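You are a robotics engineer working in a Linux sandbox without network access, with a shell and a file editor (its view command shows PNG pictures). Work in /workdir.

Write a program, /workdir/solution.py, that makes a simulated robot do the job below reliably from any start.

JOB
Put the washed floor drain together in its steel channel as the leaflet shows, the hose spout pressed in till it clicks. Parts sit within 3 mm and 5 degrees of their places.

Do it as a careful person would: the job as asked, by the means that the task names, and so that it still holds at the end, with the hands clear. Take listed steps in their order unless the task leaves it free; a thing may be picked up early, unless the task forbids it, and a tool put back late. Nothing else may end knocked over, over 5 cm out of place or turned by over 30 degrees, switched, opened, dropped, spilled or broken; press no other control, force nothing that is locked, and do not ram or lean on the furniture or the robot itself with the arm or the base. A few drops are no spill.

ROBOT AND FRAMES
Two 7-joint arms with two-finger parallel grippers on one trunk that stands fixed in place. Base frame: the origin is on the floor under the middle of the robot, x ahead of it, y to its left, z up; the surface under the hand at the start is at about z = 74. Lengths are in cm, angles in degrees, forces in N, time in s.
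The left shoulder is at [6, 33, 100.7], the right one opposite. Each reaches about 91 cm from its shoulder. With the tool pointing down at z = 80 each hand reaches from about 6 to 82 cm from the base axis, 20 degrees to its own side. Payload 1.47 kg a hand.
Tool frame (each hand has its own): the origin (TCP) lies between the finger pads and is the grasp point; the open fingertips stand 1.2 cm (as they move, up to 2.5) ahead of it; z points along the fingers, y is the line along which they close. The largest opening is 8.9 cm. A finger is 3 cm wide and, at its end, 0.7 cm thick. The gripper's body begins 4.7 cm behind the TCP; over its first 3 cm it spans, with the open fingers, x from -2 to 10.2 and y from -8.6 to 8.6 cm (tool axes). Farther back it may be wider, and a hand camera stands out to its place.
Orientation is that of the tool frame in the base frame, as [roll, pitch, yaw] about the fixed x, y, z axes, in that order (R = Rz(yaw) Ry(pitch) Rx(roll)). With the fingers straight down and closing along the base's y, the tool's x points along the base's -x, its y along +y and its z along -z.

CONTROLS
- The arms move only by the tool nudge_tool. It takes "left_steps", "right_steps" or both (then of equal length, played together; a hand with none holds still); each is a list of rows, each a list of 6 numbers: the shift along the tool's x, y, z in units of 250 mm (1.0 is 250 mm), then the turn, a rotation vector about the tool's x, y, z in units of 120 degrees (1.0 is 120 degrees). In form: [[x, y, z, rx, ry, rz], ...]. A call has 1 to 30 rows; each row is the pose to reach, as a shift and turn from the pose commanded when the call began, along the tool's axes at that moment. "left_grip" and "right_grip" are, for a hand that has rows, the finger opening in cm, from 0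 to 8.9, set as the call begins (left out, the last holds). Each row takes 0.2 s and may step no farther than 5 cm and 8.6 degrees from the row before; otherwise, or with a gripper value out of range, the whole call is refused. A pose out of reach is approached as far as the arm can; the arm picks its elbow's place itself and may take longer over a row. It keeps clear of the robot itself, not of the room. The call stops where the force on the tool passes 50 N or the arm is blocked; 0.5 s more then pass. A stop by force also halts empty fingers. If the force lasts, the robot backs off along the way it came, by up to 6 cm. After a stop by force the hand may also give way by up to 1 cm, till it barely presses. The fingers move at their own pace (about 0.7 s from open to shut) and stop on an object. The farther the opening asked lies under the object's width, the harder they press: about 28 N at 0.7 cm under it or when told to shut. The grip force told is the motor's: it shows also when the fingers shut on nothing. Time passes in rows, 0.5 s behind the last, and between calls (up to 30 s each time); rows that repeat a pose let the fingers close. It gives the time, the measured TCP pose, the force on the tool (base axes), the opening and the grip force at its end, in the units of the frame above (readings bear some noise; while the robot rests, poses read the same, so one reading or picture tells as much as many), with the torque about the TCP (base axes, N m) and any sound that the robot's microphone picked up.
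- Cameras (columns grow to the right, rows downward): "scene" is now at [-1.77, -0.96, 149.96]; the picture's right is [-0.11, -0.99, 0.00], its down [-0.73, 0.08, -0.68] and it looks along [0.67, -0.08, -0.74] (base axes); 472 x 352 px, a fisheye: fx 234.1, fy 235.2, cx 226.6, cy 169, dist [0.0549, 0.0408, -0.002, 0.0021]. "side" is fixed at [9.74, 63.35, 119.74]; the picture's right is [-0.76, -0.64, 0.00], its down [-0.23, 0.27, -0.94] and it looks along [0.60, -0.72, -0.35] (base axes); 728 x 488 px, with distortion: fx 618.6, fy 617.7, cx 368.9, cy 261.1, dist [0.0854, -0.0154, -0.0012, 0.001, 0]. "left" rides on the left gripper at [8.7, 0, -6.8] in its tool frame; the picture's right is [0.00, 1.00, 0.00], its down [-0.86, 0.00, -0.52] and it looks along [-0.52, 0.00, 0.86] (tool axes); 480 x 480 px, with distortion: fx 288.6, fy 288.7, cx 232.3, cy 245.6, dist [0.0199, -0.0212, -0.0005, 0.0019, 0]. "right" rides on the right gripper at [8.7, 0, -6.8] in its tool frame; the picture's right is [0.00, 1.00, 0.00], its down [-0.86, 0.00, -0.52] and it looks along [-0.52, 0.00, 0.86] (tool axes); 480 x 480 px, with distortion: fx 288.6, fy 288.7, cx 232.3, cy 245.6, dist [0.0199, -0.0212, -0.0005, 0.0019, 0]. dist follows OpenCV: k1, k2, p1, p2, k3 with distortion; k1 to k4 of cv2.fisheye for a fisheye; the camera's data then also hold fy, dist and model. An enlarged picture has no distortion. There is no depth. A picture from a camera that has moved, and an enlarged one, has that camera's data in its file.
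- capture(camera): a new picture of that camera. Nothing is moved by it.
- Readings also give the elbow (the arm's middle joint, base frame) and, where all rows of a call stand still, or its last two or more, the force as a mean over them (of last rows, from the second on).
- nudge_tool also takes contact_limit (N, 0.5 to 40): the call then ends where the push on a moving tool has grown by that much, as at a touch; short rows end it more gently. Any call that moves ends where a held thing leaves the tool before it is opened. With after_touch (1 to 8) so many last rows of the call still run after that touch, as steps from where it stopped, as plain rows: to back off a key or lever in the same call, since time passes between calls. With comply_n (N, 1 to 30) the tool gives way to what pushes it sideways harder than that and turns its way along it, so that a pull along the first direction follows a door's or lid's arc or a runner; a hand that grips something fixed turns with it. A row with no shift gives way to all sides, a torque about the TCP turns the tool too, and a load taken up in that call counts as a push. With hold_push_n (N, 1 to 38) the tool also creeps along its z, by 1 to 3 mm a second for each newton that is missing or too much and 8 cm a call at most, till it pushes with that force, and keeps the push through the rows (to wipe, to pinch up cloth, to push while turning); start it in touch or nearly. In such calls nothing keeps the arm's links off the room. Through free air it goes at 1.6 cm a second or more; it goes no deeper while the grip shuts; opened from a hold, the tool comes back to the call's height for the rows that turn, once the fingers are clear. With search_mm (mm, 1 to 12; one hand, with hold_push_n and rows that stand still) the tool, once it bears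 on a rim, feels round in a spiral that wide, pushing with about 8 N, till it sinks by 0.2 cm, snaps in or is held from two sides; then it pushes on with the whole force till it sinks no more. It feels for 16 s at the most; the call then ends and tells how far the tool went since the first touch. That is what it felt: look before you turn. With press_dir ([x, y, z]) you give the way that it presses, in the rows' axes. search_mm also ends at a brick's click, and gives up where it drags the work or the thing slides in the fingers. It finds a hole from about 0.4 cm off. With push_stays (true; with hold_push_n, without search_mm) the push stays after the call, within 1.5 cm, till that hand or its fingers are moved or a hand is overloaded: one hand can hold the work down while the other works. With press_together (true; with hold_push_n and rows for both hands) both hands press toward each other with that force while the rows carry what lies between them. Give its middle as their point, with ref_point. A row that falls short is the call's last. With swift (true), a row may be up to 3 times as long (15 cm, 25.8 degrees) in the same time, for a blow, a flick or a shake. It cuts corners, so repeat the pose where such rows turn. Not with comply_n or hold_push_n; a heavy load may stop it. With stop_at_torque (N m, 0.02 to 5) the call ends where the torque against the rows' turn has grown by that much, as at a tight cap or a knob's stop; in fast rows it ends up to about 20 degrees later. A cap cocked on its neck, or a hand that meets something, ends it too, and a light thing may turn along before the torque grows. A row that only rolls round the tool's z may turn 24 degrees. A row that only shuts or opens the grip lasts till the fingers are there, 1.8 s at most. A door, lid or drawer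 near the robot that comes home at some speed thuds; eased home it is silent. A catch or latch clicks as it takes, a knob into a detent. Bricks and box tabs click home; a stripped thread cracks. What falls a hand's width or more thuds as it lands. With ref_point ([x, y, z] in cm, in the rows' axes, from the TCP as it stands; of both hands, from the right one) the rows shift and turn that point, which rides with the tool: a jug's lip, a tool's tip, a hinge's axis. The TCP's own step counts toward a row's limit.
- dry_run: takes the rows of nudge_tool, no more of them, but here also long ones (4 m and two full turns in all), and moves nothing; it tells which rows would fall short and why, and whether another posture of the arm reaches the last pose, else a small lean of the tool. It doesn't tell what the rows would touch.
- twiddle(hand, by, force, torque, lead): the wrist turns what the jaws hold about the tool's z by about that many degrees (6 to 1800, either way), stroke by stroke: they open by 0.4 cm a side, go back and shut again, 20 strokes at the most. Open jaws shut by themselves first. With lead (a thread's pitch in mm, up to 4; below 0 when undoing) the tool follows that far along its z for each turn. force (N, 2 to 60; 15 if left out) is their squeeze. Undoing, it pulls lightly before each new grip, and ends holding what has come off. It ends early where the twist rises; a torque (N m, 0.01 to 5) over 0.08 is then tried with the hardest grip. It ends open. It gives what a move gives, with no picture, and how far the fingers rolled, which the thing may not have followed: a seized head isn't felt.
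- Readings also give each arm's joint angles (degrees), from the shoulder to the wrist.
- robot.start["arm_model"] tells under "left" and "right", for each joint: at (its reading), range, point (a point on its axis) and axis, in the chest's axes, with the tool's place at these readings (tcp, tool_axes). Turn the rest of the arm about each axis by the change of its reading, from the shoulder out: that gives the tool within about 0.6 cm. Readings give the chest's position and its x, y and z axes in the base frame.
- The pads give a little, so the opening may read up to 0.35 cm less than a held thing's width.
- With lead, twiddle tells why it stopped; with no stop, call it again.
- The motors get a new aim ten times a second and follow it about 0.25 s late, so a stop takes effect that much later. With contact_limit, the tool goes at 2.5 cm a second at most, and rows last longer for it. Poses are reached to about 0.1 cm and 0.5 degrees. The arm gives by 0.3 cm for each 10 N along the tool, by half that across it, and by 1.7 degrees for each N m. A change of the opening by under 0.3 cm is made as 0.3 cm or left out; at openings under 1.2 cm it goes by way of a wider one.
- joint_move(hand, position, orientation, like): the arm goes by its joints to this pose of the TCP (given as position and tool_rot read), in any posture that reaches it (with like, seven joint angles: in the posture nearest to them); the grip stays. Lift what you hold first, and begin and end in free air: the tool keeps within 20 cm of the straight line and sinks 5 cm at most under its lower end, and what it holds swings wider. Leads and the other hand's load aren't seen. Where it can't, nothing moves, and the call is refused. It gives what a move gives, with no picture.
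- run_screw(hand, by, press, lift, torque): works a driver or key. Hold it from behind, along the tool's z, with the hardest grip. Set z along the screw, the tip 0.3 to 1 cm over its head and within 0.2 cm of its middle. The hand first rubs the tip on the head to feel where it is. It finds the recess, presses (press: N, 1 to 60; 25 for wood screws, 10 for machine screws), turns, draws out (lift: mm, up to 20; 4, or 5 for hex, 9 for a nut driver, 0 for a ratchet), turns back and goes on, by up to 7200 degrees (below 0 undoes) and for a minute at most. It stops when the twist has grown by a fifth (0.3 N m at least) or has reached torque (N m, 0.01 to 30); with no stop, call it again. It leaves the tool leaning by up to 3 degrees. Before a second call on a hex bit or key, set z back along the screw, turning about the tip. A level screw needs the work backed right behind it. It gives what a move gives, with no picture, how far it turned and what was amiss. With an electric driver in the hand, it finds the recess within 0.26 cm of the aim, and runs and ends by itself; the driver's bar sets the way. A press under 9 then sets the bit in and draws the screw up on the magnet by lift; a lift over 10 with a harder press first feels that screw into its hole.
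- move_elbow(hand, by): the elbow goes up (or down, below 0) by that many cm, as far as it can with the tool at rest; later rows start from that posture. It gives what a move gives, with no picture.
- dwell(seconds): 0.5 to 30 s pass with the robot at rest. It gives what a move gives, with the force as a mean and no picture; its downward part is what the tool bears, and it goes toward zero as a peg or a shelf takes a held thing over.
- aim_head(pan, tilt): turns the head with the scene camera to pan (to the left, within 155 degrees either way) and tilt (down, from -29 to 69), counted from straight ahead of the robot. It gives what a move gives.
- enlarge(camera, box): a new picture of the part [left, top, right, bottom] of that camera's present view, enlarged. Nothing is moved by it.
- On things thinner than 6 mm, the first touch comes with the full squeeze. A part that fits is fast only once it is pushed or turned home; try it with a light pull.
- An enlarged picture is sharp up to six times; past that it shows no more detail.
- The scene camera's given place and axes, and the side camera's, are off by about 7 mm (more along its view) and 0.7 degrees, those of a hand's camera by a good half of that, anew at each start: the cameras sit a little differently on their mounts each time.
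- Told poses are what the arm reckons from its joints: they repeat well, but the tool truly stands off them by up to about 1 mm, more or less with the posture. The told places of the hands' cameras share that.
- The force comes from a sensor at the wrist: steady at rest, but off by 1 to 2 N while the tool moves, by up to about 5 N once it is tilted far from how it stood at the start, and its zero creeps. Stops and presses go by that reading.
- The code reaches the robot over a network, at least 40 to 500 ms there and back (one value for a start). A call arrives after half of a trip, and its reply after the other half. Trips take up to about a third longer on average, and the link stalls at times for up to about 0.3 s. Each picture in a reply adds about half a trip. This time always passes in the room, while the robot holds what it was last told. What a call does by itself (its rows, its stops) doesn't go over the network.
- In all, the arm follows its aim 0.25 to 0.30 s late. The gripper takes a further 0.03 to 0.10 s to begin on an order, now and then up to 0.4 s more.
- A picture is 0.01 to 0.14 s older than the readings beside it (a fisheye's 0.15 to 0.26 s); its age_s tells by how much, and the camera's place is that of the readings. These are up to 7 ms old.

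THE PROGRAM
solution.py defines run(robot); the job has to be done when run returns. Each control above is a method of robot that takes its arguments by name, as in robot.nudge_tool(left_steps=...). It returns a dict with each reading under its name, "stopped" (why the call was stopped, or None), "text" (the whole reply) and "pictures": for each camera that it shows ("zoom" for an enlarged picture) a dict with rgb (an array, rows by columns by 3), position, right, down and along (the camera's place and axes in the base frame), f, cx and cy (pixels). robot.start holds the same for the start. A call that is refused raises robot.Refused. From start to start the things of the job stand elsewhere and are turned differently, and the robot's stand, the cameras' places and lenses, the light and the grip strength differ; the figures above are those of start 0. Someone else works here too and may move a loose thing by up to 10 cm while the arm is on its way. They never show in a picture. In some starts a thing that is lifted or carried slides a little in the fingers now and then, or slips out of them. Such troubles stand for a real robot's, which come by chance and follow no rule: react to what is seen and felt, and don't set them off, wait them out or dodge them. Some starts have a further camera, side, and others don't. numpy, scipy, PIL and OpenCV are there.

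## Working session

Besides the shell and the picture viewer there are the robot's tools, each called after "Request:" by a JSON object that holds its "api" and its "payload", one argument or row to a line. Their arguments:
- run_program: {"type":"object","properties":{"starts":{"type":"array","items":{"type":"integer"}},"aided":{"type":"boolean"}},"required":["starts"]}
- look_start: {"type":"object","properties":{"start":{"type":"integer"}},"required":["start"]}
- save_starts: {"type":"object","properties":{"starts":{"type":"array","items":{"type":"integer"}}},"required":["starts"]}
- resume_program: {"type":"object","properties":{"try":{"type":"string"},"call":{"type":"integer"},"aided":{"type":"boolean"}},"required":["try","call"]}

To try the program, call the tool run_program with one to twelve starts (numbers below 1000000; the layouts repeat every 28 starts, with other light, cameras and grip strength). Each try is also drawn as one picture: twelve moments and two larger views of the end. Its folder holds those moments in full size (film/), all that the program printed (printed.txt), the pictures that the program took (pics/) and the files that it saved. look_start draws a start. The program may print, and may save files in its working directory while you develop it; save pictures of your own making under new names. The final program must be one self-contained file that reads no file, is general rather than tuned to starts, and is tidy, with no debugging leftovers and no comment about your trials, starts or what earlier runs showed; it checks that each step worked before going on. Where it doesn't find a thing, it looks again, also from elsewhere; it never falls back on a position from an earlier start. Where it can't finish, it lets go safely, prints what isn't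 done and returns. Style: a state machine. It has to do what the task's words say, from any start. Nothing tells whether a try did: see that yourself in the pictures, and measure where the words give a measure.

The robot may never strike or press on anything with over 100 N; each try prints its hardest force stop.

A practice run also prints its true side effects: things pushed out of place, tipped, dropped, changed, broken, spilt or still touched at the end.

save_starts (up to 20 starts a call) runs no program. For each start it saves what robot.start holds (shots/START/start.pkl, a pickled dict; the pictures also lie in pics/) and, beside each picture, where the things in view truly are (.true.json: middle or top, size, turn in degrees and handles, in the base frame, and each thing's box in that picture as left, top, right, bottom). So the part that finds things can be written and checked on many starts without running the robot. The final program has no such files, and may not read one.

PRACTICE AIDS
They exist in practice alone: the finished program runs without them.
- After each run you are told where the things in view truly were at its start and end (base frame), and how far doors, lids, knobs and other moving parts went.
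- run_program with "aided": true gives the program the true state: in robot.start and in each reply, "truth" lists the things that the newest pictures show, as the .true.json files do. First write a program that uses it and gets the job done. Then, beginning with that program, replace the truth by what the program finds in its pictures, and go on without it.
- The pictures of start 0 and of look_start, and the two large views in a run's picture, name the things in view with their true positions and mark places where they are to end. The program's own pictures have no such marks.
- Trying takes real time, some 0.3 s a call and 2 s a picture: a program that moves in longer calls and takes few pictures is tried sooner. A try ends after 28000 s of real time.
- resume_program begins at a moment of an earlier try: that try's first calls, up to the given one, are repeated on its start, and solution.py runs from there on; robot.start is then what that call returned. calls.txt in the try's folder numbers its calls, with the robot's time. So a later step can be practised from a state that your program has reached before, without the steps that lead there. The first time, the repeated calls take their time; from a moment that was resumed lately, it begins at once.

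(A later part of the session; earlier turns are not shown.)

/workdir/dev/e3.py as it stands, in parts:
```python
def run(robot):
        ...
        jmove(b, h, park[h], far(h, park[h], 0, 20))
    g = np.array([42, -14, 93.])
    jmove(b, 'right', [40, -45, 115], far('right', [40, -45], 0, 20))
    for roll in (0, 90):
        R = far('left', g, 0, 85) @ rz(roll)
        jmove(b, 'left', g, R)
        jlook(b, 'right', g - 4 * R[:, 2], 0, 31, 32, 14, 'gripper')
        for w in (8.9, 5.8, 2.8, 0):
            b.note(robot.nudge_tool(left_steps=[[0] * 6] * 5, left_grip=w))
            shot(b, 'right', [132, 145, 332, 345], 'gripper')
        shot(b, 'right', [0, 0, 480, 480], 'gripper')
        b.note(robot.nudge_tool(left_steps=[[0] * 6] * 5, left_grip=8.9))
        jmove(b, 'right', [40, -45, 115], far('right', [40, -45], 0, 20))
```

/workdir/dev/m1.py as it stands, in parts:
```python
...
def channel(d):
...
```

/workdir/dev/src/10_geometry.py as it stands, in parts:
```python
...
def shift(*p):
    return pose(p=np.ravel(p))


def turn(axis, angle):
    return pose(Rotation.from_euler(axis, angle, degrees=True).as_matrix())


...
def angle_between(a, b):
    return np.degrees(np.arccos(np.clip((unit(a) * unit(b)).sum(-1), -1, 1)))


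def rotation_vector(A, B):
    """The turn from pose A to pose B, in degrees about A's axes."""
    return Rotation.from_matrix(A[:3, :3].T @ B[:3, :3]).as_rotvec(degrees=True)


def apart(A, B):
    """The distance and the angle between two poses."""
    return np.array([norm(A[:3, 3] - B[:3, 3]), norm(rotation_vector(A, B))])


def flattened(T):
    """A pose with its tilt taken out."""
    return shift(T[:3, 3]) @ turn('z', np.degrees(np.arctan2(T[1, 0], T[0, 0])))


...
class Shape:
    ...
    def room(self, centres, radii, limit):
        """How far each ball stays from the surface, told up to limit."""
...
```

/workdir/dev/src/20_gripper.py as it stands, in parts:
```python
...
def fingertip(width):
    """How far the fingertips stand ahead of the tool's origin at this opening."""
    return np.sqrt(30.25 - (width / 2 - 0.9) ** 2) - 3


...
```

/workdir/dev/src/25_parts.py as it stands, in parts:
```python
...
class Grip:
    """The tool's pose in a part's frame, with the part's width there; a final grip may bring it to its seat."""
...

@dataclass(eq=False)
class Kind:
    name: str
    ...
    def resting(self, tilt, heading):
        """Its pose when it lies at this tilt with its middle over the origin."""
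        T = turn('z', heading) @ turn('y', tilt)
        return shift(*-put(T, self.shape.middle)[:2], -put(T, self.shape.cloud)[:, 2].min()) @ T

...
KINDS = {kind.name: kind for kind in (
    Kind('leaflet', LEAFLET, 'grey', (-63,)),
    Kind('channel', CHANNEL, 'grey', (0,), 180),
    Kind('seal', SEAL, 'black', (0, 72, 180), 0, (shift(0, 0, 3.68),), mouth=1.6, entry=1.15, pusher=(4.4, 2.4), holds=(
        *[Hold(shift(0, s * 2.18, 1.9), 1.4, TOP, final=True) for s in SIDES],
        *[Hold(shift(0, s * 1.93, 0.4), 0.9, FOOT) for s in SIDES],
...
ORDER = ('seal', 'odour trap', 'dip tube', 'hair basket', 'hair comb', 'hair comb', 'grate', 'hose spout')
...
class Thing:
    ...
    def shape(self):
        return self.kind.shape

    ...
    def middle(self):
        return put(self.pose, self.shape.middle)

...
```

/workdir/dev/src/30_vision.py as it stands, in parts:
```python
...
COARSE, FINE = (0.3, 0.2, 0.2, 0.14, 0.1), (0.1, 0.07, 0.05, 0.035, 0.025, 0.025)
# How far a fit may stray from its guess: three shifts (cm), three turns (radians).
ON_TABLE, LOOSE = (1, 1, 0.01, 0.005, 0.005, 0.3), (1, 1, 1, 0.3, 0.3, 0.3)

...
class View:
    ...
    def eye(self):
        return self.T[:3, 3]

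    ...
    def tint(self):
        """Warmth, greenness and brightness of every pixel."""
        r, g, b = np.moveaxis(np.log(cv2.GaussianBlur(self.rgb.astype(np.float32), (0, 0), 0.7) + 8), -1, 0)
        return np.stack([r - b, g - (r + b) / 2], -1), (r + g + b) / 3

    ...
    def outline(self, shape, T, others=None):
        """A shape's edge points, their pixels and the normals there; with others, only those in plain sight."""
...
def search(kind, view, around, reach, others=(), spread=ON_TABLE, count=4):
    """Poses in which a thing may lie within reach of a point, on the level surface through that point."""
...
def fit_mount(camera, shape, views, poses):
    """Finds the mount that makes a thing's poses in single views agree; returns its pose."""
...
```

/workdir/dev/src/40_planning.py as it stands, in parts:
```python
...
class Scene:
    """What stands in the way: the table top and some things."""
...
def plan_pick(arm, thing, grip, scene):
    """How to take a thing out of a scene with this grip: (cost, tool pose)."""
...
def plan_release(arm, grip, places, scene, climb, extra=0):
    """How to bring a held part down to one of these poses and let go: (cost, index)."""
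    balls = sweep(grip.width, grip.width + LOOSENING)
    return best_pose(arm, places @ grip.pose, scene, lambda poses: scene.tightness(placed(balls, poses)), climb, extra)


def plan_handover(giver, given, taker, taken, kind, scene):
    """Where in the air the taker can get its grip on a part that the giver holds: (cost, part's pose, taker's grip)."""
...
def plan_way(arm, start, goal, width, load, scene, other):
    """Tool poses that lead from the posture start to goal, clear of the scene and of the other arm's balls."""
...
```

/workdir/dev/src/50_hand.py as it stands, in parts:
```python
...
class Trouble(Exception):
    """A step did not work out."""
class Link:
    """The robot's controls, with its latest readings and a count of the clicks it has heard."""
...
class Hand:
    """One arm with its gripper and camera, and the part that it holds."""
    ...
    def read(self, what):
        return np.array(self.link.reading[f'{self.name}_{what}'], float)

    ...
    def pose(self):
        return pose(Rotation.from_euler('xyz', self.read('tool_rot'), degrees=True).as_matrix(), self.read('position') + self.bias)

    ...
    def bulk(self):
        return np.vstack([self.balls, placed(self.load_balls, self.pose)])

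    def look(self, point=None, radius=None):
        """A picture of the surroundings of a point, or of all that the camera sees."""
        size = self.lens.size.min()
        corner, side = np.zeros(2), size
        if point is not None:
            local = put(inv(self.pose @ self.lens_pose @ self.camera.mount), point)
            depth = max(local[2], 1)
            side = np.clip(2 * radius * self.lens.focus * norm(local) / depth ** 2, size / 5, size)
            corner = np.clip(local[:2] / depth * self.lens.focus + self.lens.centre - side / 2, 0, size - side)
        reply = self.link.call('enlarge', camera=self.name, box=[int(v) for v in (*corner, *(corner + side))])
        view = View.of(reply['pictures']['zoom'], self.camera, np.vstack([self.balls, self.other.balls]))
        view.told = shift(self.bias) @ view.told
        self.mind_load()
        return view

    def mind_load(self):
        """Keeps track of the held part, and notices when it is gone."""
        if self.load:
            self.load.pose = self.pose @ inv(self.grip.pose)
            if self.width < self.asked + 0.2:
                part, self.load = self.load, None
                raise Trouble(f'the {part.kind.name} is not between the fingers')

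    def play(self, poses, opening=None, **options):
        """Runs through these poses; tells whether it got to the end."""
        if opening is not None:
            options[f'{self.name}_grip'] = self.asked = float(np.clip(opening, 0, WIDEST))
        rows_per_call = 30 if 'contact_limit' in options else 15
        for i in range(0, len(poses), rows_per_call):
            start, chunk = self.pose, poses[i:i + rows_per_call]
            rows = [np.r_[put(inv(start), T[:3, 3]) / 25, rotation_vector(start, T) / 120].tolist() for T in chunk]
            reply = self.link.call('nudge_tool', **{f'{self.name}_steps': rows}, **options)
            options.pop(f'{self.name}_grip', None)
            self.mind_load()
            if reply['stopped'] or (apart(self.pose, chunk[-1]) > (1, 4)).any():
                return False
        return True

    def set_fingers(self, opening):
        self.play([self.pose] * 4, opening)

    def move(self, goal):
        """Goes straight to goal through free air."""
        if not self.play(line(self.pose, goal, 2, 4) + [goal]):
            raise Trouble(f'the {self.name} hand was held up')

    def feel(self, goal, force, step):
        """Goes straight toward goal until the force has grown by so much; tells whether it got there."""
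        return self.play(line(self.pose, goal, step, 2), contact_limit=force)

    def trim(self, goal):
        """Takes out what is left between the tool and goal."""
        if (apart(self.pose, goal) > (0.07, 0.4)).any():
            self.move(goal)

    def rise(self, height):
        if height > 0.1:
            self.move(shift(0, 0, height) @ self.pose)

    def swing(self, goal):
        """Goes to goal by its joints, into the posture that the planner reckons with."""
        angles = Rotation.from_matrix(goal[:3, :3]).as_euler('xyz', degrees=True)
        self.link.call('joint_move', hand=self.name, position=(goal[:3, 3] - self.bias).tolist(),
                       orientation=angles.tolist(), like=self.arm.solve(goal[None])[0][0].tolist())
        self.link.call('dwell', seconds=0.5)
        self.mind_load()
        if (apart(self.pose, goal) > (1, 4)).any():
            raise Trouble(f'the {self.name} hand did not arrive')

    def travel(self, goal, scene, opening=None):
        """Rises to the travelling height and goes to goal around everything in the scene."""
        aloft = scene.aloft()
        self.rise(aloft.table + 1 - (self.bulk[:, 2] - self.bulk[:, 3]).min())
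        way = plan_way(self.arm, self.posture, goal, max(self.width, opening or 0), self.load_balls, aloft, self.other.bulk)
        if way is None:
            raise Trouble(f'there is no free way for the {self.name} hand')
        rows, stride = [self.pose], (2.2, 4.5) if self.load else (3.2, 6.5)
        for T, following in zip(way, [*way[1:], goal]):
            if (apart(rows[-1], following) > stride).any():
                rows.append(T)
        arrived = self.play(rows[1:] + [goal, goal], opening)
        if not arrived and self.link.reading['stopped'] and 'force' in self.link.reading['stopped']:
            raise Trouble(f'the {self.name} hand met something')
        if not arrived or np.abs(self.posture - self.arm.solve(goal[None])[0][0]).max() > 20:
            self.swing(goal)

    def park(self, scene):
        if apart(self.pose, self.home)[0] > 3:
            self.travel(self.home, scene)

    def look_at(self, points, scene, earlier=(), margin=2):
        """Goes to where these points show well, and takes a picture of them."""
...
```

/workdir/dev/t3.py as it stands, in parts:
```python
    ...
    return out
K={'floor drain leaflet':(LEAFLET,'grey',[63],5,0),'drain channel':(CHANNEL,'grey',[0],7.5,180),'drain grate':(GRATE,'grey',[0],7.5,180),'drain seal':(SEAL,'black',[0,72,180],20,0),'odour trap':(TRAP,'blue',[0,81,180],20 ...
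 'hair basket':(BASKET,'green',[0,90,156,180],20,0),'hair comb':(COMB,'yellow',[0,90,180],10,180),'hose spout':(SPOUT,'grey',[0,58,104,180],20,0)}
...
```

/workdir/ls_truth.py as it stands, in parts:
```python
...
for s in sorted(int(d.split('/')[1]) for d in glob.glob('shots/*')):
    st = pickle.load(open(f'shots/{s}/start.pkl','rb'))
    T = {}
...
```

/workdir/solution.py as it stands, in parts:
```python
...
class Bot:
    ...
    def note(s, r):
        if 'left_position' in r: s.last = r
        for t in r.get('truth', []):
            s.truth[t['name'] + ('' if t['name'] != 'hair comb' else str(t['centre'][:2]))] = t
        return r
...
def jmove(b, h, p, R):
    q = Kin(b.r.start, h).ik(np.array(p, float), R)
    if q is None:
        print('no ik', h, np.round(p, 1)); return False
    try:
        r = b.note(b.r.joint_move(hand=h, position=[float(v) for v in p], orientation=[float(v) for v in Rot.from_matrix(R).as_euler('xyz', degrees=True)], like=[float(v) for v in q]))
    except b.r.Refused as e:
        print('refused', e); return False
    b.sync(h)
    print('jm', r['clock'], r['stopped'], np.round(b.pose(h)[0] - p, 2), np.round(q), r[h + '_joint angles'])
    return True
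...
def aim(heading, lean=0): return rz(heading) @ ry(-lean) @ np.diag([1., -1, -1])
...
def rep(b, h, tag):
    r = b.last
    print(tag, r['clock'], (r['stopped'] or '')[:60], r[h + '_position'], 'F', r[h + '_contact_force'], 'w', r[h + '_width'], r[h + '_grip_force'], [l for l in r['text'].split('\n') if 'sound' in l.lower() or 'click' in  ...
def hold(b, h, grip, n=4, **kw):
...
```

```bash
cd /workdir; cat > dev/src/60_job.py <<'E'


# ---------------------------------------------------------------- the job

class State(Enum):
    PREPARE = auto()
    SURVEY = auto()
    CALIBRATE = auto()
    TAKE_STOCK = auto()
    NEXT_PART = auto()
    FIND = auto()
    PLAN = auto()
    PICK = auto()
    INSPECT = auto()
    HAND_OVER = auto()
    PUT_DOWN = auto()
    SEAT = auto()
    CHECK = auto()
    PRESS = auto()
    RECOVER = auto()
    LET_GO = auto()
    FINISH = auto()
    END = auto()


@dataclass
class Move:
    """A planned step: the state that carries it out, with the hand, the grip and the pose that it needs."""
    cost: float = np.inf
    state: State = None
    hand: Hand = None
    grip: Grip = None
    target: np.ndarray = None


def cheapest(moves):
    return min(moves, key=lambda move: move.cost, default=Move())


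TABLE = 74
# Where a hand looks over the table from, round by round: x, y (to its own side), z, heading (outward), lean.
OVERVIEWS = ((50, 20, 112, 0, 42), (56, 38, 111, -10, 36), (42, 4, 112, 0, 36), (62, 14, 111, 0, 22), (44, 46, 112, 20, 40))
GLIMPSED, SURE = 1.25, 1.4          # scores by which a thing counts as seen from afar and from close by
SUPPORTED = 0.4                     # the share of its outline that has to show where a thing is expected
NUDGES = ((0, 0), (0, 0), (0.15, 0), (-0.15, 0), (0, 0.15), (0, -0.15))
PUSHES = (12, 24, 34, 40)
MOST_STEPS = 90                     # for one part


class Job:
    def __init__(self, robot):
        self.link = Link(robot)
        self.hands = left, right = Hand(self.link, 'left'), Hand(self.link, 'right')
        left.other, right.other = right, left
        self.table = TABLE
        self.leaflet, self.channel = Thing(KINDS['leaflet']), Thing(KINDS['channel'])
        self.parts = [Thing(KINDS[name]) for name in ORDER]
        self.hand, self.part, self.move = left, None, None
        self.overviews, self.rounds, self.calibrated = [], 0, False
        self.steps_left, self.presses, self.clicks_before = MOST_STEPS, 0, 0

    def run(self):
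        state = State.PREPARE
        while state is not State.END:
            self.steps_left -= 1
            if self.steps_left < 0 and state not in (State.LET_GO, State.FINISH):
                state = State.LET_GO
            try:
                state = getattr(self, state.name.lower())()
            except Trouble as trouble:
                print(f'{state.name}: {trouble}')
                state = {State.LET_GO: State.FINISH, State.FINISH: State.END}.get(state, State.RECOVER)
        missing = [part.kind.name for part in self.parts if not part.done]
        print('Not done: ' + ', '.join(missing) if missing else 'The drain is put together.')

    # ---- what is known

    def others(self, *things):
        return [t for t in (self.leaflet, self.channel, *self.parts) if t.pose is not None and t not in things]

    def scene(self, *without):
        return Scene(self.table, self.others(*without, *(hand.load for hand in self.hands)))

    @property
    def drain(self):
        return [self.channel] + [part for part in self.parts if part.done]

    @property
    def cover(self):
        """The thing by which the drain's place is told: the grate once it is on, till then the channel."""
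        return next((part for part in self.drain if part.shape is GRATE), self.channel)

    def place_drain(self, T):
        """Takes T for the cover's pose, and moves the whole drain with it."""
        cover = self.cover
        T = min(T @ cover.kind.spins, key=lambda spun: apart(spun, cover.pose)[1])
        self.channel.pose = flattened(T if cover is self.channel else T @ inv(cover.seat))
        for part in self.drain[1:]:
            part.pose = self.channel.pose @ part.seat

    def nearest_hand(self, point):
        return min(self.hands, key=lambda hand: norm(point - hand.arm.shoulder) - 5 * (hand is self.hand))

    def use(self, hand):
        hand.other.park(self.scene())
        self.hand = hand
        return hand

    # ---- measuring

    def take_overviews(self):
        x, y, z, heading, lean = OVERVIEWS[self.rounds % len(OVERVIEWS)]
        self.rounds += 1
        self.overviews = []
        for hand in (self.hand, self.hand.other):
            self.use(hand).travel(shift(x, y * hand.arm.side, z) @ aim(heading * hand.arm.side, lean), self.scene())
            self.overviews.append(hand.look())
            if hand.camera.table_tint is None:
                hand.camera.table_tint = np.median(self.overviews[-1].tint()[0][100:300].reshape(-1, 2), axis=0)

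    def spot(self, things, spread):
        """Looks for these things in the overviews; the best matches get their places first."""
        others, found = self.others(), []
        for kind, view in product(dict.fromkeys(thing.kind for thing in things), self.overviews):
            for T in search(kind, view, np.array([62, view.eye[1], self.table]), 45, others, spread):
                found.append((judge(kind, T, self.overviews, others), Thing(kind, T)))
        for score, match in sorted(found, key=lambda pair: -pair[0]):
            wanted = [thing for thing in things if thing.kind is match.kind and thing.pose is None]
            if score > GLIMPSED and wanted and not any(match.overlaps(other) for other in self.others()):
                wanted[0].pose = match.pose

    def measure_drain(self, views):
        cover = self.cover
        T, support = fit(cover.shape, cover.pose, views, self.others(cover), LEVEL)
        if support < SUPPORTED:
            raise Trouble('the channel is not where it was')
        self.place_drain(T)

    def search_drain(self, view, spread):
        """The cover's pose in a view, wherever it may have been moved; None if it does not show."""
        cover, others = self.cover, self.others(*self.drain)
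        poses = search(cover.kind, view, cover.pose[:3, 3], 14, others, spread, 2)
        poses.append(fit(cover.shape, cover.pose, [view], others, spread)[0])
        T = max(poses, key=lambda T: judge(cover.kind, T, [view], others))
        if fit(cover.shape, T, [view], self.others(*self.drain), spread, FINE)[1] > SUPPORTED:
            return min(T @ cover.kind.spins, key=lambda spun: apart(spun, cover.pose)[1])
        return None

    def locate_drain(self, hand):
        views = []
        for _ in range(3):
            views.append(hand.look_at(self.channel.top, self.scene(), views, margin=12))
            T = self.search_drain(views[-1], LEVEL)
            if T is not None:
                return self.place_drain(T)
        raise Trouble('the channel does not show')

    def measure_load(self, hand, views):
        """Finds how the held part sits in the fingers."""
        part, tool = hand.load, hand.pose
        slips = [shift(x, 0, z) @ turn('y', a) for x, z, a in ((0, 0, 0), (0, 0, 14), (0, 0, -14), (0.6, 0, 0), (-0.6, 0, 0), (0, 0.6, 0))]
        fits = [fit(part.shape, tool @ slip @ inv(hand.grip.pose), views, self.others(part), IN_HAND, axes=tool[:3, :3])
                for slip in slips]
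        T, support = max(fits, key=lambda result: result[1] + 0.02 * (result is fits[0]))
        if support < SUPPORTED:
            raise Trouble(f'the {part.kind.name} does not show in the fingers')
        part.pose, hand.grip = T, replace(hand.grip, pose=inv(T) @ tool)

    # ---- planning

    def plan_seat(self, hand, grip):
        kind, scene = self.part.kind, self.scene(self.part)
        if not grip.final:
            return Move()
        seats = [seat for seat in kind.seats if not any(apart(seat, part.seat)[0] < 1 for part in self.drain[1:] if part.kind is kind)]
        seats = np.concatenate([seat @ kind.spins for seat in seats])
        places = self.channel.pose @ shift(0, 0, kind.entry) @ seats
        detour = [apart(hand.pose, place @ grip.pose) @ (0.01, 0.004) * bool(hand.load) for place in places]
        cost, i = plan_release(hand.arm, grip, places, scene, scene.climb(kind.shape, places[0]), np.array(detour))
        return Move(cost, State.SEAT, hand, grip, None if i is None else seats[i])

    def plan_hand_over(self, hand, grip):
        kind, moves = self.part.kind, []
        for taken in distinct((g for g in kind.grips if np.isfinite(self.plan_seat(hand.other, g).cost)), 3):
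            cost, place, taken = plan_handover(hand.arm, grip, hand.other.arm, taken, kind, self.scene(self.part))
            if place is not None:
                moves.append(Move(3 + cost + taken.cost, State.HAND_OVER, hand, taken, place))
        return cheapest(moves)

    def plan_put_down(self, hand, grip):
        """The best way to lay the held part on a free spot, upright if that can be."""
        kind, scene, moves = self.part.kind, self.scene(self.part), []
        spots = np.array([(x, y, self.table + 2) for x, y in product(range(34, 67, 4), range(-36, 37, 4))], float)
        spots = spots[Scene(-np.inf, scene.things).room(np.c_[spots, np.full(len(spots), kind.shape.radius + 5)]) > 0]
        spots = sorted(spots, key=lambda spot: norm(spot[:2] - (44, 10 * hand.arm.side)))[:24:4]
        for tilt, rests in zip(kind.tilts, kind.rests):
            places = np.array([shift(x, y, self.table) @ rest @ spin for (x, y, _), rest, spin in product(spots, rests, kind.spins)])
            places = places.reshape(-1, 4, 4)
            places = places[(places @ grip.pose)[:, 2, 2] < -0.55]
            if len(places):
                aside = np.abs(places[:, 1, 3]) / 30
                cost, i = plan_release(hand.arm, grip, shift(0, 0, 0.15) @ places, scene, HEADROOM + 1.7, aside)
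                moves.append(Move(cost + (12 if tilt else 6), State.PUT_DOWN, hand, grip, None if i is None else places[i]))
        return cheapest(moves)

    def plan_regrip(self, hand, grip):
        return cheapest([self.plan_hand_over(hand, grip), self.plan_put_down(hand, grip)])

    def picks(self, grips, worth=lambda: np.inf):
        """The ways to take the part with these grips, as long as they cost less than is worth it."""
        scene = self.scene(self.part)
        for grip, hand in product(grips, self.hands):
            if grip.cost >= worth():
                return
            cost, goal = plan_pick(hand.arm, self.part, grip, scene)
            if grip.cost + cost < worth():
                yield Move(grip.cost + cost, State.PICK, hand, grip, goal)

    # ---- states

    def prepare(self):
        for hand in self.hands:
            hand.swing(hand.home)
        return State.SURVEY

    def survey(self):
        self.take_overviews()
        self.leaflet.pose = self.channel.pose = None
        self.spot([self.leaflet, self.channel], ROUGHLY_LEVEL)
        if self.channel.pose is None or (self.leaflet.pose is None and self.rounds < 3):
            return State.SURVEY
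        return State.CALIBRATE

    def calibrate(self):
        """Learns from several views of the channel how each camera sits on its mount."""
        reference = None
        for hand in (self.hand, self.hand.other):
            self.use(hand)
            views, poses = [], []
            while len(views) < 5:
                views.append(hand.look_at(self.channel.top, self.scene(), views))
                T = self.search_drain(views[-1], ROUGHLY_LEVEL)
                if T is None or (poses and apart(T, poses[0])[0] > 3):
                    raise Trouble('the channel is not where it was')
                poses.append(T)
            T = fit_mount(hand.camera, CHANNEL, views, poses)
            T, support = fit(CHANNEL, T, views, self.others(self.channel), (1, 1, 1, 0.005, 0.005, 0.3), FINE, camera=hand.camera)
            if support < SUPPORTED:
                raise Trouble(f'the {hand.name} camera\'s views do not agree')
            if reference is not None and apart(T, reference)[0] < 0.4:
                hand.bias = hand.bias + reference[:3, 3] - T[:3, 3]
            else:
                reference = T
        self.place_drain(reference)
        self.table, self.calibrated = reference[2, 3], True
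        return State.TAKE_STOCK

    def take_stock(self):
        """Finds everything that is still loose in the overviews, and takes new ones if something is missing."""
        loose = [self.leaflet] + [part for part in self.parts if not part.done]
        leaflet = self.leaflet.pose
        if not self.overviews:
            self.take_overviews()
        for thing in loose:
            thing.pose = None
        self.spot([thing for thing in loose if thing.shape.radius > 10], ON_TABLE)
        self.spot([thing for thing in loose if thing.shape.radius < 10], ON_TABLE)
        if self.leaflet.pose is None:
            self.leaflet.pose = leaflet
        self.overviews = []
        if self.rounds < 3 and any(thing.pose is None for thing in loose):
            return State.TAKE_STOCK
        return State.FIND if self.part else State.NEXT_PART

    def next_part(self):
        waiting = [part for part in self.parts if not part.done]
        if not waiting:
            return State.FINISH
        self.part, self.steps_left, self.presses = waiting[0], MOST_STEPS, 0
        return State.FIND

    def find(self):
        """Looks at the part from two sides, to know where and how it lies."""
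        part, kind = self.part, self.part.kind
        if part.pose is None:
            return State.TAKE_STOCK
        hand, others = self.use(self.nearest_hand(part.middle)), self.others(part)
        around, views = np.r_[part.middle[:2], self.table], []
        views.append(hand.look_at(part.top, self.scene(), margin=4))
        poses = search(kind, views[0], around, 4, others, count=2)
        if max((judge(kind, T, views, others) for T in poses), default=0) < SURE:
            views = [hand.look()]
            poses = search(kind, views[0], around, 16, others)
            part.pose = max(poses, key=lambda T: judge(kind, T, views, others), default=None)
            if part.pose is not None and judge(kind, part.pose, views, others) < SURE:
                part.pose = None
            return State.FIND
        views.append(hand.look_at(part.top, self.scene(), views, margin=4))
        poses = [fit(kind.shape, T, views, others, LEVEL)[0] for T in poses]
        part.pose = max(poses, key=lambda T: judge(kind, T, views, others))
        return State.PLAN if judge(kind, part.pose, views, others) > SURE else State.FIND

    def plan(self):
        """Chooses hand and grip: one that also seats the part if it can be, else one that leads to such a grip."""
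        grips, best = self.part.kind.grips, Move()
        for pick in self.picks([grip for grip in grips if grip.final], lambda: best.cost):
            best = cheapest([best, replace(pick, cost=pick.cost + self.plan_seat(pick.hand, pick.grip).cost)])
        if best.state is None or np.isinf(best.cost):
            picks = sorted(self.picks(grips), key=lambda pick: pick.cost)
            for hand in self.hands:
                own = {id(pick.grip): pick for pick in picks if pick.hand is hand}
                for grip in distinct((pick.grip for pick in own.values()), 5):
                    pick = own[id(grip)]
                    best = cheapest([best, replace(pick, cost=pick.cost + self.plan_regrip(hand, grip).cost)])
        if np.isinf(best.cost):
            raise Trouble(f'there is no way to take the {self.part.kind.name}')
        self.move = best
        return State.PICK

    def pick(self):
        part, grip, hand = self.part, self.move.grip, self.use(self.move.hand)
        planned, relative, scene = part.pose, inv(part.pose) @ self.move.target, self.scene()
        climb = scene.climb(part.shape, part.pose)
        hand.travel(shift(0, 0, climb) @ self.move.target, scene, grip.opening)
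        for height in (3, 0, None):
            view = hand.look(part.middle, part.shape.radius + 1.5)
            part.pose, support = fit(part.shape, part.pose, [view], self.others(part), ON_TABLE)
            if support < SUPPORTED or (apart(part.pose, planned) > (0.8, 8)).any():
                part.pose = planned
                raise Trouble(f'the {part.kind.name} is not where it was')
            if height is not None and not hand.feel(shift(0, 0, height) @ part.pose @ relative, 6, 0.5 if height else 0.3):
                raise Trouble('the fingers met something')
        hand.trim(part.pose @ relative)
        hand.take(part, grip)
        hand.rise(climb)
        return State.INSPECT

    def inspect(self):
        """Looks at the part in the fingers and decides how it goes on from there."""
        hand, part = self.hand, self.part
        self.measure_load(hand, [hand.look(part.middle, part.shape.radius + 1.5)])
        self.move = self.plan_seat(hand, hand.grip)
        if np.isinf(self.move.cost):
            self.move = self.plan_regrip(hand, hand.grip)
        if np.isinf(self.move.cost):
            raise Trouble(f'there is no way on with the {part.kind.name}')
        return self.move.state

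    def hand_over(self):
        part, grip, giver, taker = self.part, self.move.grip, self.use(self.hand), self.hand.other
        giver.travel(self.move.target @ giver.grip.pose, self.scene())
        taker.travel(part.pose @ grip.pose @ shift(0, 0, -STANDOFF), self.scene(), grip.opening)
        for back in (3, 0):
            self.measure_load(giver, [hand.look(part.middle, part.shape.radius + 1.5) for hand in self.hands])
            if (apart(part.pose, self.move.target) > (1, 10)).any():
                raise Trouble(f'the {part.kind.name} has slid in the fingers')
            if not taker.feel(part.pose @ grip.pose @ shift(0, 0, -back), 5, 0.3):
                raise Trouble('the hands met')
        taker.trim(part.pose @ grip.pose)
        taker.take(part, grip)
        self.hand = taker
        giver.release(giver.grip.opening)
        giver.move(giver.pose @ shift(0, 0, -STANDOFF))
        giver.park(self.scene())
        return State.INSPECT

    def put_down(self):
        hand, place = self.use(self.hand), self.move.target
        hand.travel(shift(0, 0, HEADROOM + 1.7) @ place @ hand.grip.pose, self.scene())
        hand.feel(shift(0, 0, 1) @ place @ hand.grip.pose, 5, 0.5)
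        hand.feel(shift(0, 0, -0.2) @ place @ hand.grip.pose, 4, 0.15)
        hand.release(hand.grip.width + LOOSENING)
        hand.rise(HEADROOM + 1.7)
        return State.FIND

    def seat(self):
        part, kind, hand = self.part, self.part.kind, self.use(self.hand)

        def goal(height, nudge=(0, 0)):
            return self.channel.pose @ shift(*nudge, height) @ part.seat @ hand.grip.pose

        part.seat = self.move.target
        climb = self.scene().climb(kind.shape, self.channel.pose @ part.seat)
        hand.travel(goal(climb), self.scene())
        if kind.shape is GRATE:
            self.measure_drain([hand.other.look_at(self.channel.top, self.scene())])
            hand.other.park(self.scene())
        else:
            self.measure_drain([hand.look()])
        for nudge in NUDGES:
            self.measure_load(hand, [hand.look(part.middle, kind.shape.radius + 1.5)])
            if (apart(hand.pose, goal(part.pose[2, 3] - self.table - part.seat[2, 3])) > (1.2, 5)).any():
                hand.move(shift(0, 0, max(goal(climb)[2, 3] - hand.pose[2, 3], 0)) @ hand.pose)
                return State.INSPECT
            hand.feel(goal(kind.mouth + 0.6, nudge), 5, 0.4)
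            self.measure_load(hand, [hand.look(part.middle, kind.shape.radius + 1.5)])
            hand.trim(goal(kind.mouth + 0.6, nudge))
            hand.feel(goal(kind.entry - 0.15, nudge), 4.5, 0.15)
            if part.pose[2, 3] - (self.channel.pose @ part.seat)[2, 3] < kind.entry + 0.3:
                hand.release(hand.grip.width + LOOSENING)
                hand.rise(climb)
                return State.CHECK
            hand.rise(goal(kind.mouth + 0.6)[2, 3] - hand.pose[2, 3])
        raise Trouble(f'the {kind.name} does not go in')

    def check(self):
        """Measures the part against its place, from two sides."""
        part, kind, hand, views = self.part, self.part.kind, self.hand, []
        for _ in range(2):
            views.append(hand.look_at(part.top, self.scene(), views, margin=5))
        self.measure_drain(views)
        seat = self.channel.pose @ part.seat
        fits = [fit(kind.shape, T, views, self.others(part), LOOSE) for T in (seat, part.pose, shift(0, 0, kind.mouth) @ seat)]
        part.pose, support = max(fits, key=lambda result: result[1])
        if support < SUPPORTED:
            raise Trouble(f'the {kind.name} does not show in its place')
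        off = put(inv(seat), part.middle) - kind.shape.middle
        tilt = apart(seat, part.pose)[1] if kind.spin else angle_between(part.pose[:3, 2], UP)
        unlatched = kind.clicks and self.link.clicks == self.clicks_before
        if norm(off) < 0.22 and tilt < 3.5 and not (unlatched and self.presses < 2):
            part.done = True
            print(f'The {kind.name} sits within {10 * norm(off):.1f} mm and {tilt:.1f} degrees of its place.')
            return State.NEXT_PART
        if kind.pusher and norm(off[:2]) < 0.8 and off[2] < kind.mouth + 0.3 and tilt < 16 and self.presses < 3:
            return State.PRESS
        self.presses = 0
        return State.PLAN

    def press(self):
        """Pushes the part home with both fingertips, harder and harder."""
        part, kind, scene = self.part, self.part.kind, self.scene(self.part)
        opening, height = kind.pusher
        places, moves = self.channel.pose @ part.seat @ kind.spins, []
        for hand, lean in product(self.hands, (0, 10, 20)):
            tips = Grip(shift(0, 0, height) @ aim(0, lean) @ shift(1.15 * bool(lean), 0, -fingertip(opening)), opening)
            cost, i = plan_release(hand.arm, tips, places, scene, 7)
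            if i is not None:
                moves.append(Move(cost + lean / 5 + (hand is not self.hand), State.PRESS, hand, tips, places[i] @ tips.pose))
        if not moves:
            raise Trouble(f'the {kind.name} cannot be reached to press it')
        self.presses += 1
        hand, home = self.use(cheapest(moves).hand), cheapest(moves).target
        relative = inv(self.channel.pose) @ home
        hand.travel(shift(0, 0, 7.5) @ home, self.scene(), opening)
        self.measure_drain([hand.look()])
        home = self.channel.pose @ relative
        proud = max(part.pose[2, 3] - (self.channel.pose @ part.seat)[2, 3], 0)
        hand.feel(shift(0, 0, proud + 0.7) @ home, 5, 0.4)
        hand.trim(shift(0, 0, proud + 0.7) @ home)
        for force in PUSHES:
            hand.feel(shift(0, 0, -0.3 - 0.03 * force) @ home, force, 0.15)
            if self.link.clicks > self.clicks_before if kind.clicks else hand.pose[2, 3] - home[2, 3] < 0.1:
                break
        hand.rise(7.5)
        part.pose = self.channel.pose @ part.seat
        return State.CHECK

    def recover(self):
        """Gets the hands clear and looks afresh."""
        if not self.calibrated:
            return State.SURVEY
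        holder = next((hand for hand in self.hands if hand.load), None)
        for hand in self.hands:
            hand.back_off(self.scene())
        self.hand = holder or self.hand
        self.locate_drain(self.use(self.hand))
        if holder:
            return State.INSPECT
        if self.part and self.part.pose is not None:
            self.part.pose = shift(*self.part.middle[:2], self.table) @ self.part.kind.rests[0][0]
        return State.FIND if self.part else State.TAKE_STOCK

    def let_go(self):
        """Lays down whatever is held."""
        for hand in self.hands:
            if hand.load:
                self.hand, self.move = hand, self.plan_put_down(hand, hand.grip)
                if np.isfinite(self.move.cost):
                    self.put_down()
        return State.FINISH

    def finish(self):
        for hand in (self.hand, self.hand.other):
            hand.park(self.scene())
        return State.END


def run(robot):
    Job(robot).run()
E
python - <<'E'
p='/workdir/dev/src/25_parts.py'; s=open(p).read()
s+='''
    def overlaps(self, other):
        points = put(inv(other.pose) @ self.pose, self.shape.sparse)
        return (other.shape.room(points, np.zeros(len(points)), 1) < 0.3).mean() > 0.1
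'''
s=s.replace('''@dataclass(eq=False)
class Kind:''','''def distinct(grips, count):
    """The first few of these grips that differ from each other."""
    chosen = []
    for grip in grips:
        if all((apart(grip.pose, other.pose) > (1.2, 10)).any() for other in chosen):
            chosen.append(grip)
            if len(chosen) == count:
                break
    return chosen


@dataclass(eq=False)
class Kind:''')
open(p,'w').write(s)
p='/workdir/dev/src/30_vision.py'; s=open(p).read()
s=s.replace("ON_TABLE, LOOSE = (1, 1, 0.01, 0.005, 0.005, 0.3), (1, 1, 1, 0.3, 0.3, 0.3)","""ON_TABLE, LEVEL = (1, 1, 0.01, 0.003, 0.003, 0.3), (1, 1, 0.1, 0.003, 0.003, 0.3)
ROUGHLY_LEVEL, LOOSE = (1, 1, 1, 0.02, 0.02, 0.3), (1, 1, 1, 0.3, 0.3, 0.3)
IN_HAND = (0.5, 0.15, 0.3, 0.05, 0.3, 0.1)""")
open(p,'w').write(s)
p='/workdir/dev/src/50_hand.py'; s=open(p).read()
s=s.replace('''    def move(self, goal):''','''    def take(self, part, grip):
        self.set_fingers(grip.width - 1)
        if not -0.55 < self.width - grip.width < 0.35:
            raise Trouble(f'the fingers closed to {self.width:.1f} cm on the {part.kind.name}')
        self.load, self.grip = part, replace(grip, pose=inv(part.pose) @ self.pose)

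    def release(self, opening):
        self.load = None
        self.set_fingers(opening)

    def back_off(self, scene):
        """Gets clear of whatever it was near to."""
        if not self.load and self.read('grip_force') > 5:
            self.set_fingers(self.width + LOOSENING)
        if gap(self.bulk, self.other.bulk) < 4 and not self.load:
            self.move(self.pose @ shift(0, 0, -STANDOFF))
        self.lift(scene)

    def move(self, goal):''')
s=s.replace('''    def swing(self, goal):''','''    def lift(self, scene):
        """Rises to the travelling height."""
        self.rise(scene.aloft().table + 1 - (self.bulk[:, 2] - self.bulk[:, 3]).min())

    def swing(self, goal):''')
s=s.replace('''        """Rises to the travelling height and goes to goal around everything in the scene."""
        aloft = scene.aloft()
        self.rise(aloft.table + 1 - (self.bulk[:, 2] - self.bulk[:, 3]).min())
        way = plan_way(self.arm, self.posture, goal, max(self.width, opening or 0), self.load_balls, aloft, self.other.bulk)
''','''        """Goes to goal around everything in the scene."""
        self.lift(scene)
        way = plan_way(self.arm, self.posture, goal, max(self.width, opening or 0), self.load_balls, scene.aloft(), self.other.bulk)
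''')
s=s.replace('''        self.mind_load()
        return view''','''        self.mind_loads()
        return view''')
s=s.replace('''    def mind_load(self):
        """Keeps track of the held part, and notices when it is gone."""
        if self.load:
            self.load.pose = self.pose @ inv(self.grip.pose)
            if self.width < self.asked + 0.2:
                part, self.load = self.load, None
                raise Trouble(f'the {part.kind.name} is not between the fingers')
''','''    def mind_loads(self):
        """Keeps track of what the hands hold, and notices when it is gone."""
        for hand in (self.other, self):
            part = hand.load
            if part:
                part.pose = hand.pose @ inv(hand.grip.pose)
                if hand.width < hand.asked + 0.2:
                    hand.load = None
                    raise Trouble(f'the {part.kind.name} has slipped out of the fingers')
''')
s=s.replace("self.mind_load()","self.mind_loads()")
open(p,'w').write(s)
E
cat > dev/debug_tail.py <<'E'


# ======== dev only
import pickle, time, os, traceback
np.set_printoptions(precision=2, suppress=True, linewidth=170)
_N = {'floor drain leaflet': 'leaflet', 'drain channel': 'channel', 'drain seal': 'seal', 'drain grate': 'grate'}
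_D = dict(pending=[], n=0, job=None, log=open('log.txt', 'w'), t0=time.time(), state='', fits=[])
def _log(*a):
    print(*a, file=_D['log'], flush=True)
def _snapshot(job):
    return dict(things=[(t.kind.name, t.pose, t.seat, t.done) for t in (job.leaflet, job.channel, *job.parts)], table=job.table,
                part=job.parts.index(job.part) if job.part else None, hand=job.hand.name, calibrated=job.calibrated,
                hands={h.name: dict(mount=h.camera.mount, tint=h.camera.table_tint, bias=h.bias, load=bool(h.load), asked=h.asked,
                                    grip=h.grip and (h.grip.pose, h.grip.width, h.grip.final, h.grip.cost), pose=h.pose, q=h.posture) for h in job.hands})
def _flush():
    job = _D['job']
    for n, view, truth, hand, before in _D['pending']:
        img = view.rgb.copy(); text = ''
        for t in job.others():
            try:
                for u, v in view.outline(t.shape, t.pose, job.others(t))[1]:
                    img[int(v + .5), int(u + .5)] = (255, 0, 0) if t is job.part else (0, 255, 255)
            except Exception:
                pass
            near = [x for x in truth or [] if _N.get(x['name'], x['name']) == t.kind.name]
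            if near and (t is job.part or t is job.channel or _D['state'] == 'take_stock'):
                x = min(near, key=lambda x: norm(t.middle - x['centre']))
                c = put(t.pose, t.shape.cloud)
                text += ' | %s e%s tilt %.0f/%d' % (t.kind.name[-6:], t.middle - x['centre'], angle_between(t.pose[:3, 2], UP), x['tilt'])
        cv2.putText(img, '%d %s %s' % (n, _D['state'], hand), (4, 16), 0, 0.55, (255, 0, 255), 2)
        cv2.imwrite('v%03d.jpg' % n, img[..., ::-1], [1, 92])
        pickle.dump(dict(rgb=view.rgb, told=view.told, focus=view.focus, centre=view.centre, balls=view.balls, hand=hand, truth=truth,
                         state=_D['state'], before=before, after=_snapshot(job)), open('v%03d.pkl' % n, 'wb'))
        _log('    v%d' % n, ' '.join(_D['fits'][-14:]), text)
        _D['fits'] = []
    _D['pending'] = []
_fit, _judge, _look, _call = fit, judge, Hand.look, Link.call
def fit(*a, **k):
    r = _fit(*a, **k)
    if not _D.get('judging'): _D['fits'].append('%.2f' % r[1])
    return r
def judge(*a, **k):
    _D['judging'] = True
    r = _judge(*a, **k)
    _D['judging'] = False
    _D['fits'].append('J%.2f' % r)
    return r
def look(self, *a, **k):
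    view = _look(self, *a, **k)
    _D['pending'].append((_D['n'], view, self.link.reading.get('truth'), self.name, _snapshot(_D['job']))); _D['n'] += 1
    return view
Hand.look = look
def call(self, control, **k):
    if control != 'enlarge': _flush()
    r = _call(self, control, **k)
    _D['calls'] = _D.get('calls', 0) + 1
    if control != 'enlarge':
        h = k.get('hand') or ('left' if 'left_steps' in k else 'right')
        heard = [l for l in r['text'].split('\n') if 'heard' in l]
        _log('  c%d %s %s n%d%s t%.0f' % (_D['calls'], control[:5], h[0], len(k.get(h + '_steps', [])), ' L%g' % k['contact_limit'] if 'contact_limit' in k else '', r['clock']),
             np.array(r[h + '_position']), 'F', np.round(r[h + '_contact_force'], 1), 'w', r[h + '_width'], r[h + '_grip_force'], 'q', np.round(r[h + '_joint angles']).astype(int), (r['stopped'] or '')[:110], *heard)
    return r
Link.call = call
def _wrap(name):
    inner = getattr(Job, name)
    def outer(self):
        _D['job'], _D['state'] = self, name
        _log('%s %s real %.0f call %d' % (name.upper(), self.part.kind.name if self.part else '', time.time() - _D['t0'], _D.get('calls', 0)))
        pickle.dump(_snapshot(self), open('s%03d_%s.pkl' % (_D.get('calls', 0), name), 'wb'))
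        try:
            r = inner(self)
            if name in ('plan', 'inspect'):
                m = self.move; _log('  ->', m.state.name, m.hand.name, 'cost %.2f' % m.cost, 'grip', m.grip.pose[:3, 3], 'lean %.0f' % angle_between(m.grip.pose[:3, 2], -UP), 'w', m.grip.width)
            if name == 'calibrate':
                _log('  table', self.table, [(h.name, h.camera.mount[:3, 3], rotation_vector(np.eye(4), h.camera.mount), h.bias) for h in self.hands])
            return r
        except Trouble as e:
            _log('  TROUBLE', e); raise
        finally:
            _flush()
    setattr(Job, name, outer)
for _s in State:
    if _s is not State.END: _wrap(_s.name.lower())
def run(robot):
    job = Job(robot)
    pickle.dump({k: v for k, v in robot.start.items()}, open('start.pkl', 'wb'))
    try:
        if 'HOOK' in globals(): HOOK(job)
        else: job.run()
    except Exception:
        print(traceback.format_exc()[-900:])
    print('real %.0f s, calls %d, pictures %d' % (time.time() - _D['t0'], _D.get('calls', 0), _D['n']))
E
cat > dev/build.sh <<'E'
#!/bin/sh
# build.sh final | dev [extra.py]
cd /workdir
cat dev/src/*.py > /tmp/solution.py
[ "$1" = dev ] && cat dev/debug_tail.py $2 >> /tmp/solution.py
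cp /tmp/solution.py solution.py
python -m pyflakes solution.py 2>/dev/null | head; python -c "import ast;ast.parse(open('solution.py').read())"; wc -l solution.py
E
chmod +x dev/build.sh; dev/build.sh dev
cat > dev/t4.py <<'E'
import glob
for f in sorted(glob.glob('/workdir/dev/src/*.py')): exec(open(f).read())
import pickle, time, sys, json
from types import SimpleNamespace as NS
np.set_printoptions(precision=2,suppress=True,linewidth=170)
NAMES={'floor drain leaflet':'leaflet','drain channel':'channel','drain seal':'seal','drain grate':'grate'}
def layout(s):
    st=pickle.load(open(f'/workdir/shots/{s}/start.pkl','rb')); T={}
    for f in glob.glob(f'/workdir/shots/{s}/pics/*.true.json'):
        for t in json.load(open(f))['things']: T[(t['name'],tuple(t['centre']))]=t
    for f in glob.glob(f'/workdir/runs/006_start{s}/log.pkl'):
        for e in pickle.load(open(f,'rb')):
            for t in e['truth']:
                if 'leaf' in t['name']: T[('l',0)]=t
    job=Job(NS(start=st))
    for t in T.values():
        k=KINDS[NAMES.get(t['name'],t['name'])]
        if k.name=='leaflet': P=shift(t['centre'][0]-9.65+6.7,t['centre'][1],74)@k.resting(-63,t['yaw']+90)
        else: P=shift(*t['centre'][:2],74)@k.resting(t['tilt'],t['yaw'])
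        free=[x for x in (job.leaflet,job.channel,*job.parts) if x.kind is k and x.pose is None]
        if free: free[0].pose=P
    return job
def describe(job):
    t0=time.time()
    try: job.plan()
    except Trouble: return 'NONE %.0fs'%(time.time()-t0),None
    m=job.move; on=job.plan_seat(m.hand,m.grip)
    if np.isinf(on.cost): on=job.plan_regrip(m.hand,m.grip)
    return '%s %.1f l%d w%.1f %s %.0fs'%(m.hand.name[0],m.cost,angle_between(m.target[:3,2],-UP)+.5,m.grip.width,'' if on.state is State.SEAT else on.state.name,time.time()-t0),on
if __name__=='__main__':
  print({n:len(k.grips) for n,k in KINDS.items()})
  for s in sys.argv[1:]:
    job=layout(s); line='%2s'%s
    for p in job.parts:
        job.part=p; text,on=describe(job); line+=' | %s %s'%(p.kind.name[-4:],text)
        p.seat=on.target if on and on.state is State.SEAT else p.kind.seats[0]
        p.pose=job.channel.pose@p.seat; p.done=True
    print(line,flush=True)
E
time python dev/t4.py 0 2 6 8
```

```text
1672 solution.py
{'leaflet': 0, 'channel': 0, 'seal': 313, 'odour trap': 880, 'dip tube': 686, 'hair basket': 584, 'hair comb': 1095, 'grate': 1294, 'hose spout': 149}
 0 | seal r 2.9 l15 w1.4  1s | trap l 0.4 l0 w5.4  1s | tube l 0.6 l8 w5.2  1s | sket l 0.4 l0 w5.4  0s | comb r 0.1 l0 w1.4  0s | comb r 0.1 l0 w1.4  0s | rate r 3.2 l38 w4.0  3s | pout r 4.7 l1 w2.9 HAND_OVER 6s
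 2 | seal l 0.3 l0 w1.4  0s | trap l 0.4 l0 w5.4  1s | tube l 0.4 l0 w5.2  1s | sket l 0.4 l0 w5.4  0s | comb r 4.0 l38 w1.4  1s | comb r 0.0 l0 w1.4  0s | rate r 4.7 l45 w4.0  3s | pout r 4.7 l2 w2.9 HAND_OVER 5s
 6 | seal l 0.5 l0 w1.4  1s | trap l 0.6 l8 w5.4  1s | tube l 0.5 l0 w5.2  1s | sket l 0.6 l8 w5.4  0s | comb r 0.0 l0 w1.4  0s | comb l 1.7 l22 w1.4  1s | rate r 0.8 l15 w4.0  1s | pout r 4.7 l1 w2.9 HAND_OVER 6s
 8 | seal r 0.3 l0 w1.4  1s | trap l 0.5 l8 w5.4  0s | tube l 0.8 l8 w5.2  1s | sket l 0.6 l8 w5.4  0s | comb r 0.1 l0 w1.4  0s | comb l 5.1 l45 w1.4  1s | rate r 1.4 l22 w4.0  2s | pout l 5.7 l1 w2.9 HAND_OVER 6s
real	0m48.226s
user	0m48.212s
sys	0m0.108s
```

Request:
{"api": "run_program", "payload": {
  "starts": [6],
  "aided": true
}}

```text
start 6: the program ran to its end; ended at 1226 s after 677 calls; force stops 0; side effects: fd seal is still touched; picture: runs/013_start6/film.png
truly, at the start (base frame, cm): drain channel middle [49.1, 11.7, 79.3], turned -5.0 degrees; drain seal middle [46.7, 26.8, 75.2], turned -129.0 degrees; odour trap middle [74.8, 47.6, 76.7], turned 14.0 degrees; dip tube middle [47.7, 42.3, 76.4], turned 73.0 degrees; hair basket middle [74.9, 16.4, 75.4], turned 48.0 degrees; hair comb middle [45.3, -6.4, 75.1], turned 140.0 degrees; hair comb middle [72.8, 0.5, 75.1], turned -176.0 degrees; drain grate middle [77.5, -16.5, 75.0], turned 9.0 degrees; hose spout middle [63.3, -29.5, 75.8], turned 126.0 degrees
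truly, at the end (base frame, cm): drain channel middle [49.1, 11.7, 79.3], turned -5.0 degrees; drain seal middle [15.4, 37.9, 75.2], turned -114.0 degrees; odour trap middle [74.8, 47.6, 76.7], turned 14.0 degrees; dip tube middle [47.7, 42.3, 76.4], turned 73.0 degrees; hair basket middle [74.9, 16.4, 75.4], turned 48.0 degrees; hair comb middle [45.3, -6.4, 75.1], turned 140.0 degrees; hair comb middle [72.8, 0.5, 75.1], turned -176.0 degrees; drain grate middle [77.5, -16.5, 75.0], turned 9.0 degrees; hose spout middle [63.3, -29.5, 75.8], turned 126.0 degrees
SEAT: the seal does not go in
SEAT: the seal does not go in
SEAT: the seal does not go in
SEAT: the seal does not go in
SEAT: the seal does not go in
SEAT: the seal does not go in
CHECK: the seal does not show in its place
PLAN: there is no way to take the seal
PLAN: there is no way to take the seal
PLAN: there is no way to take the seal
Not done: seal, odour trap, dip tube, hair basket, hair comb, hair comb, grate, hose spout
real 1358 s, calls 677, pictures 217
```

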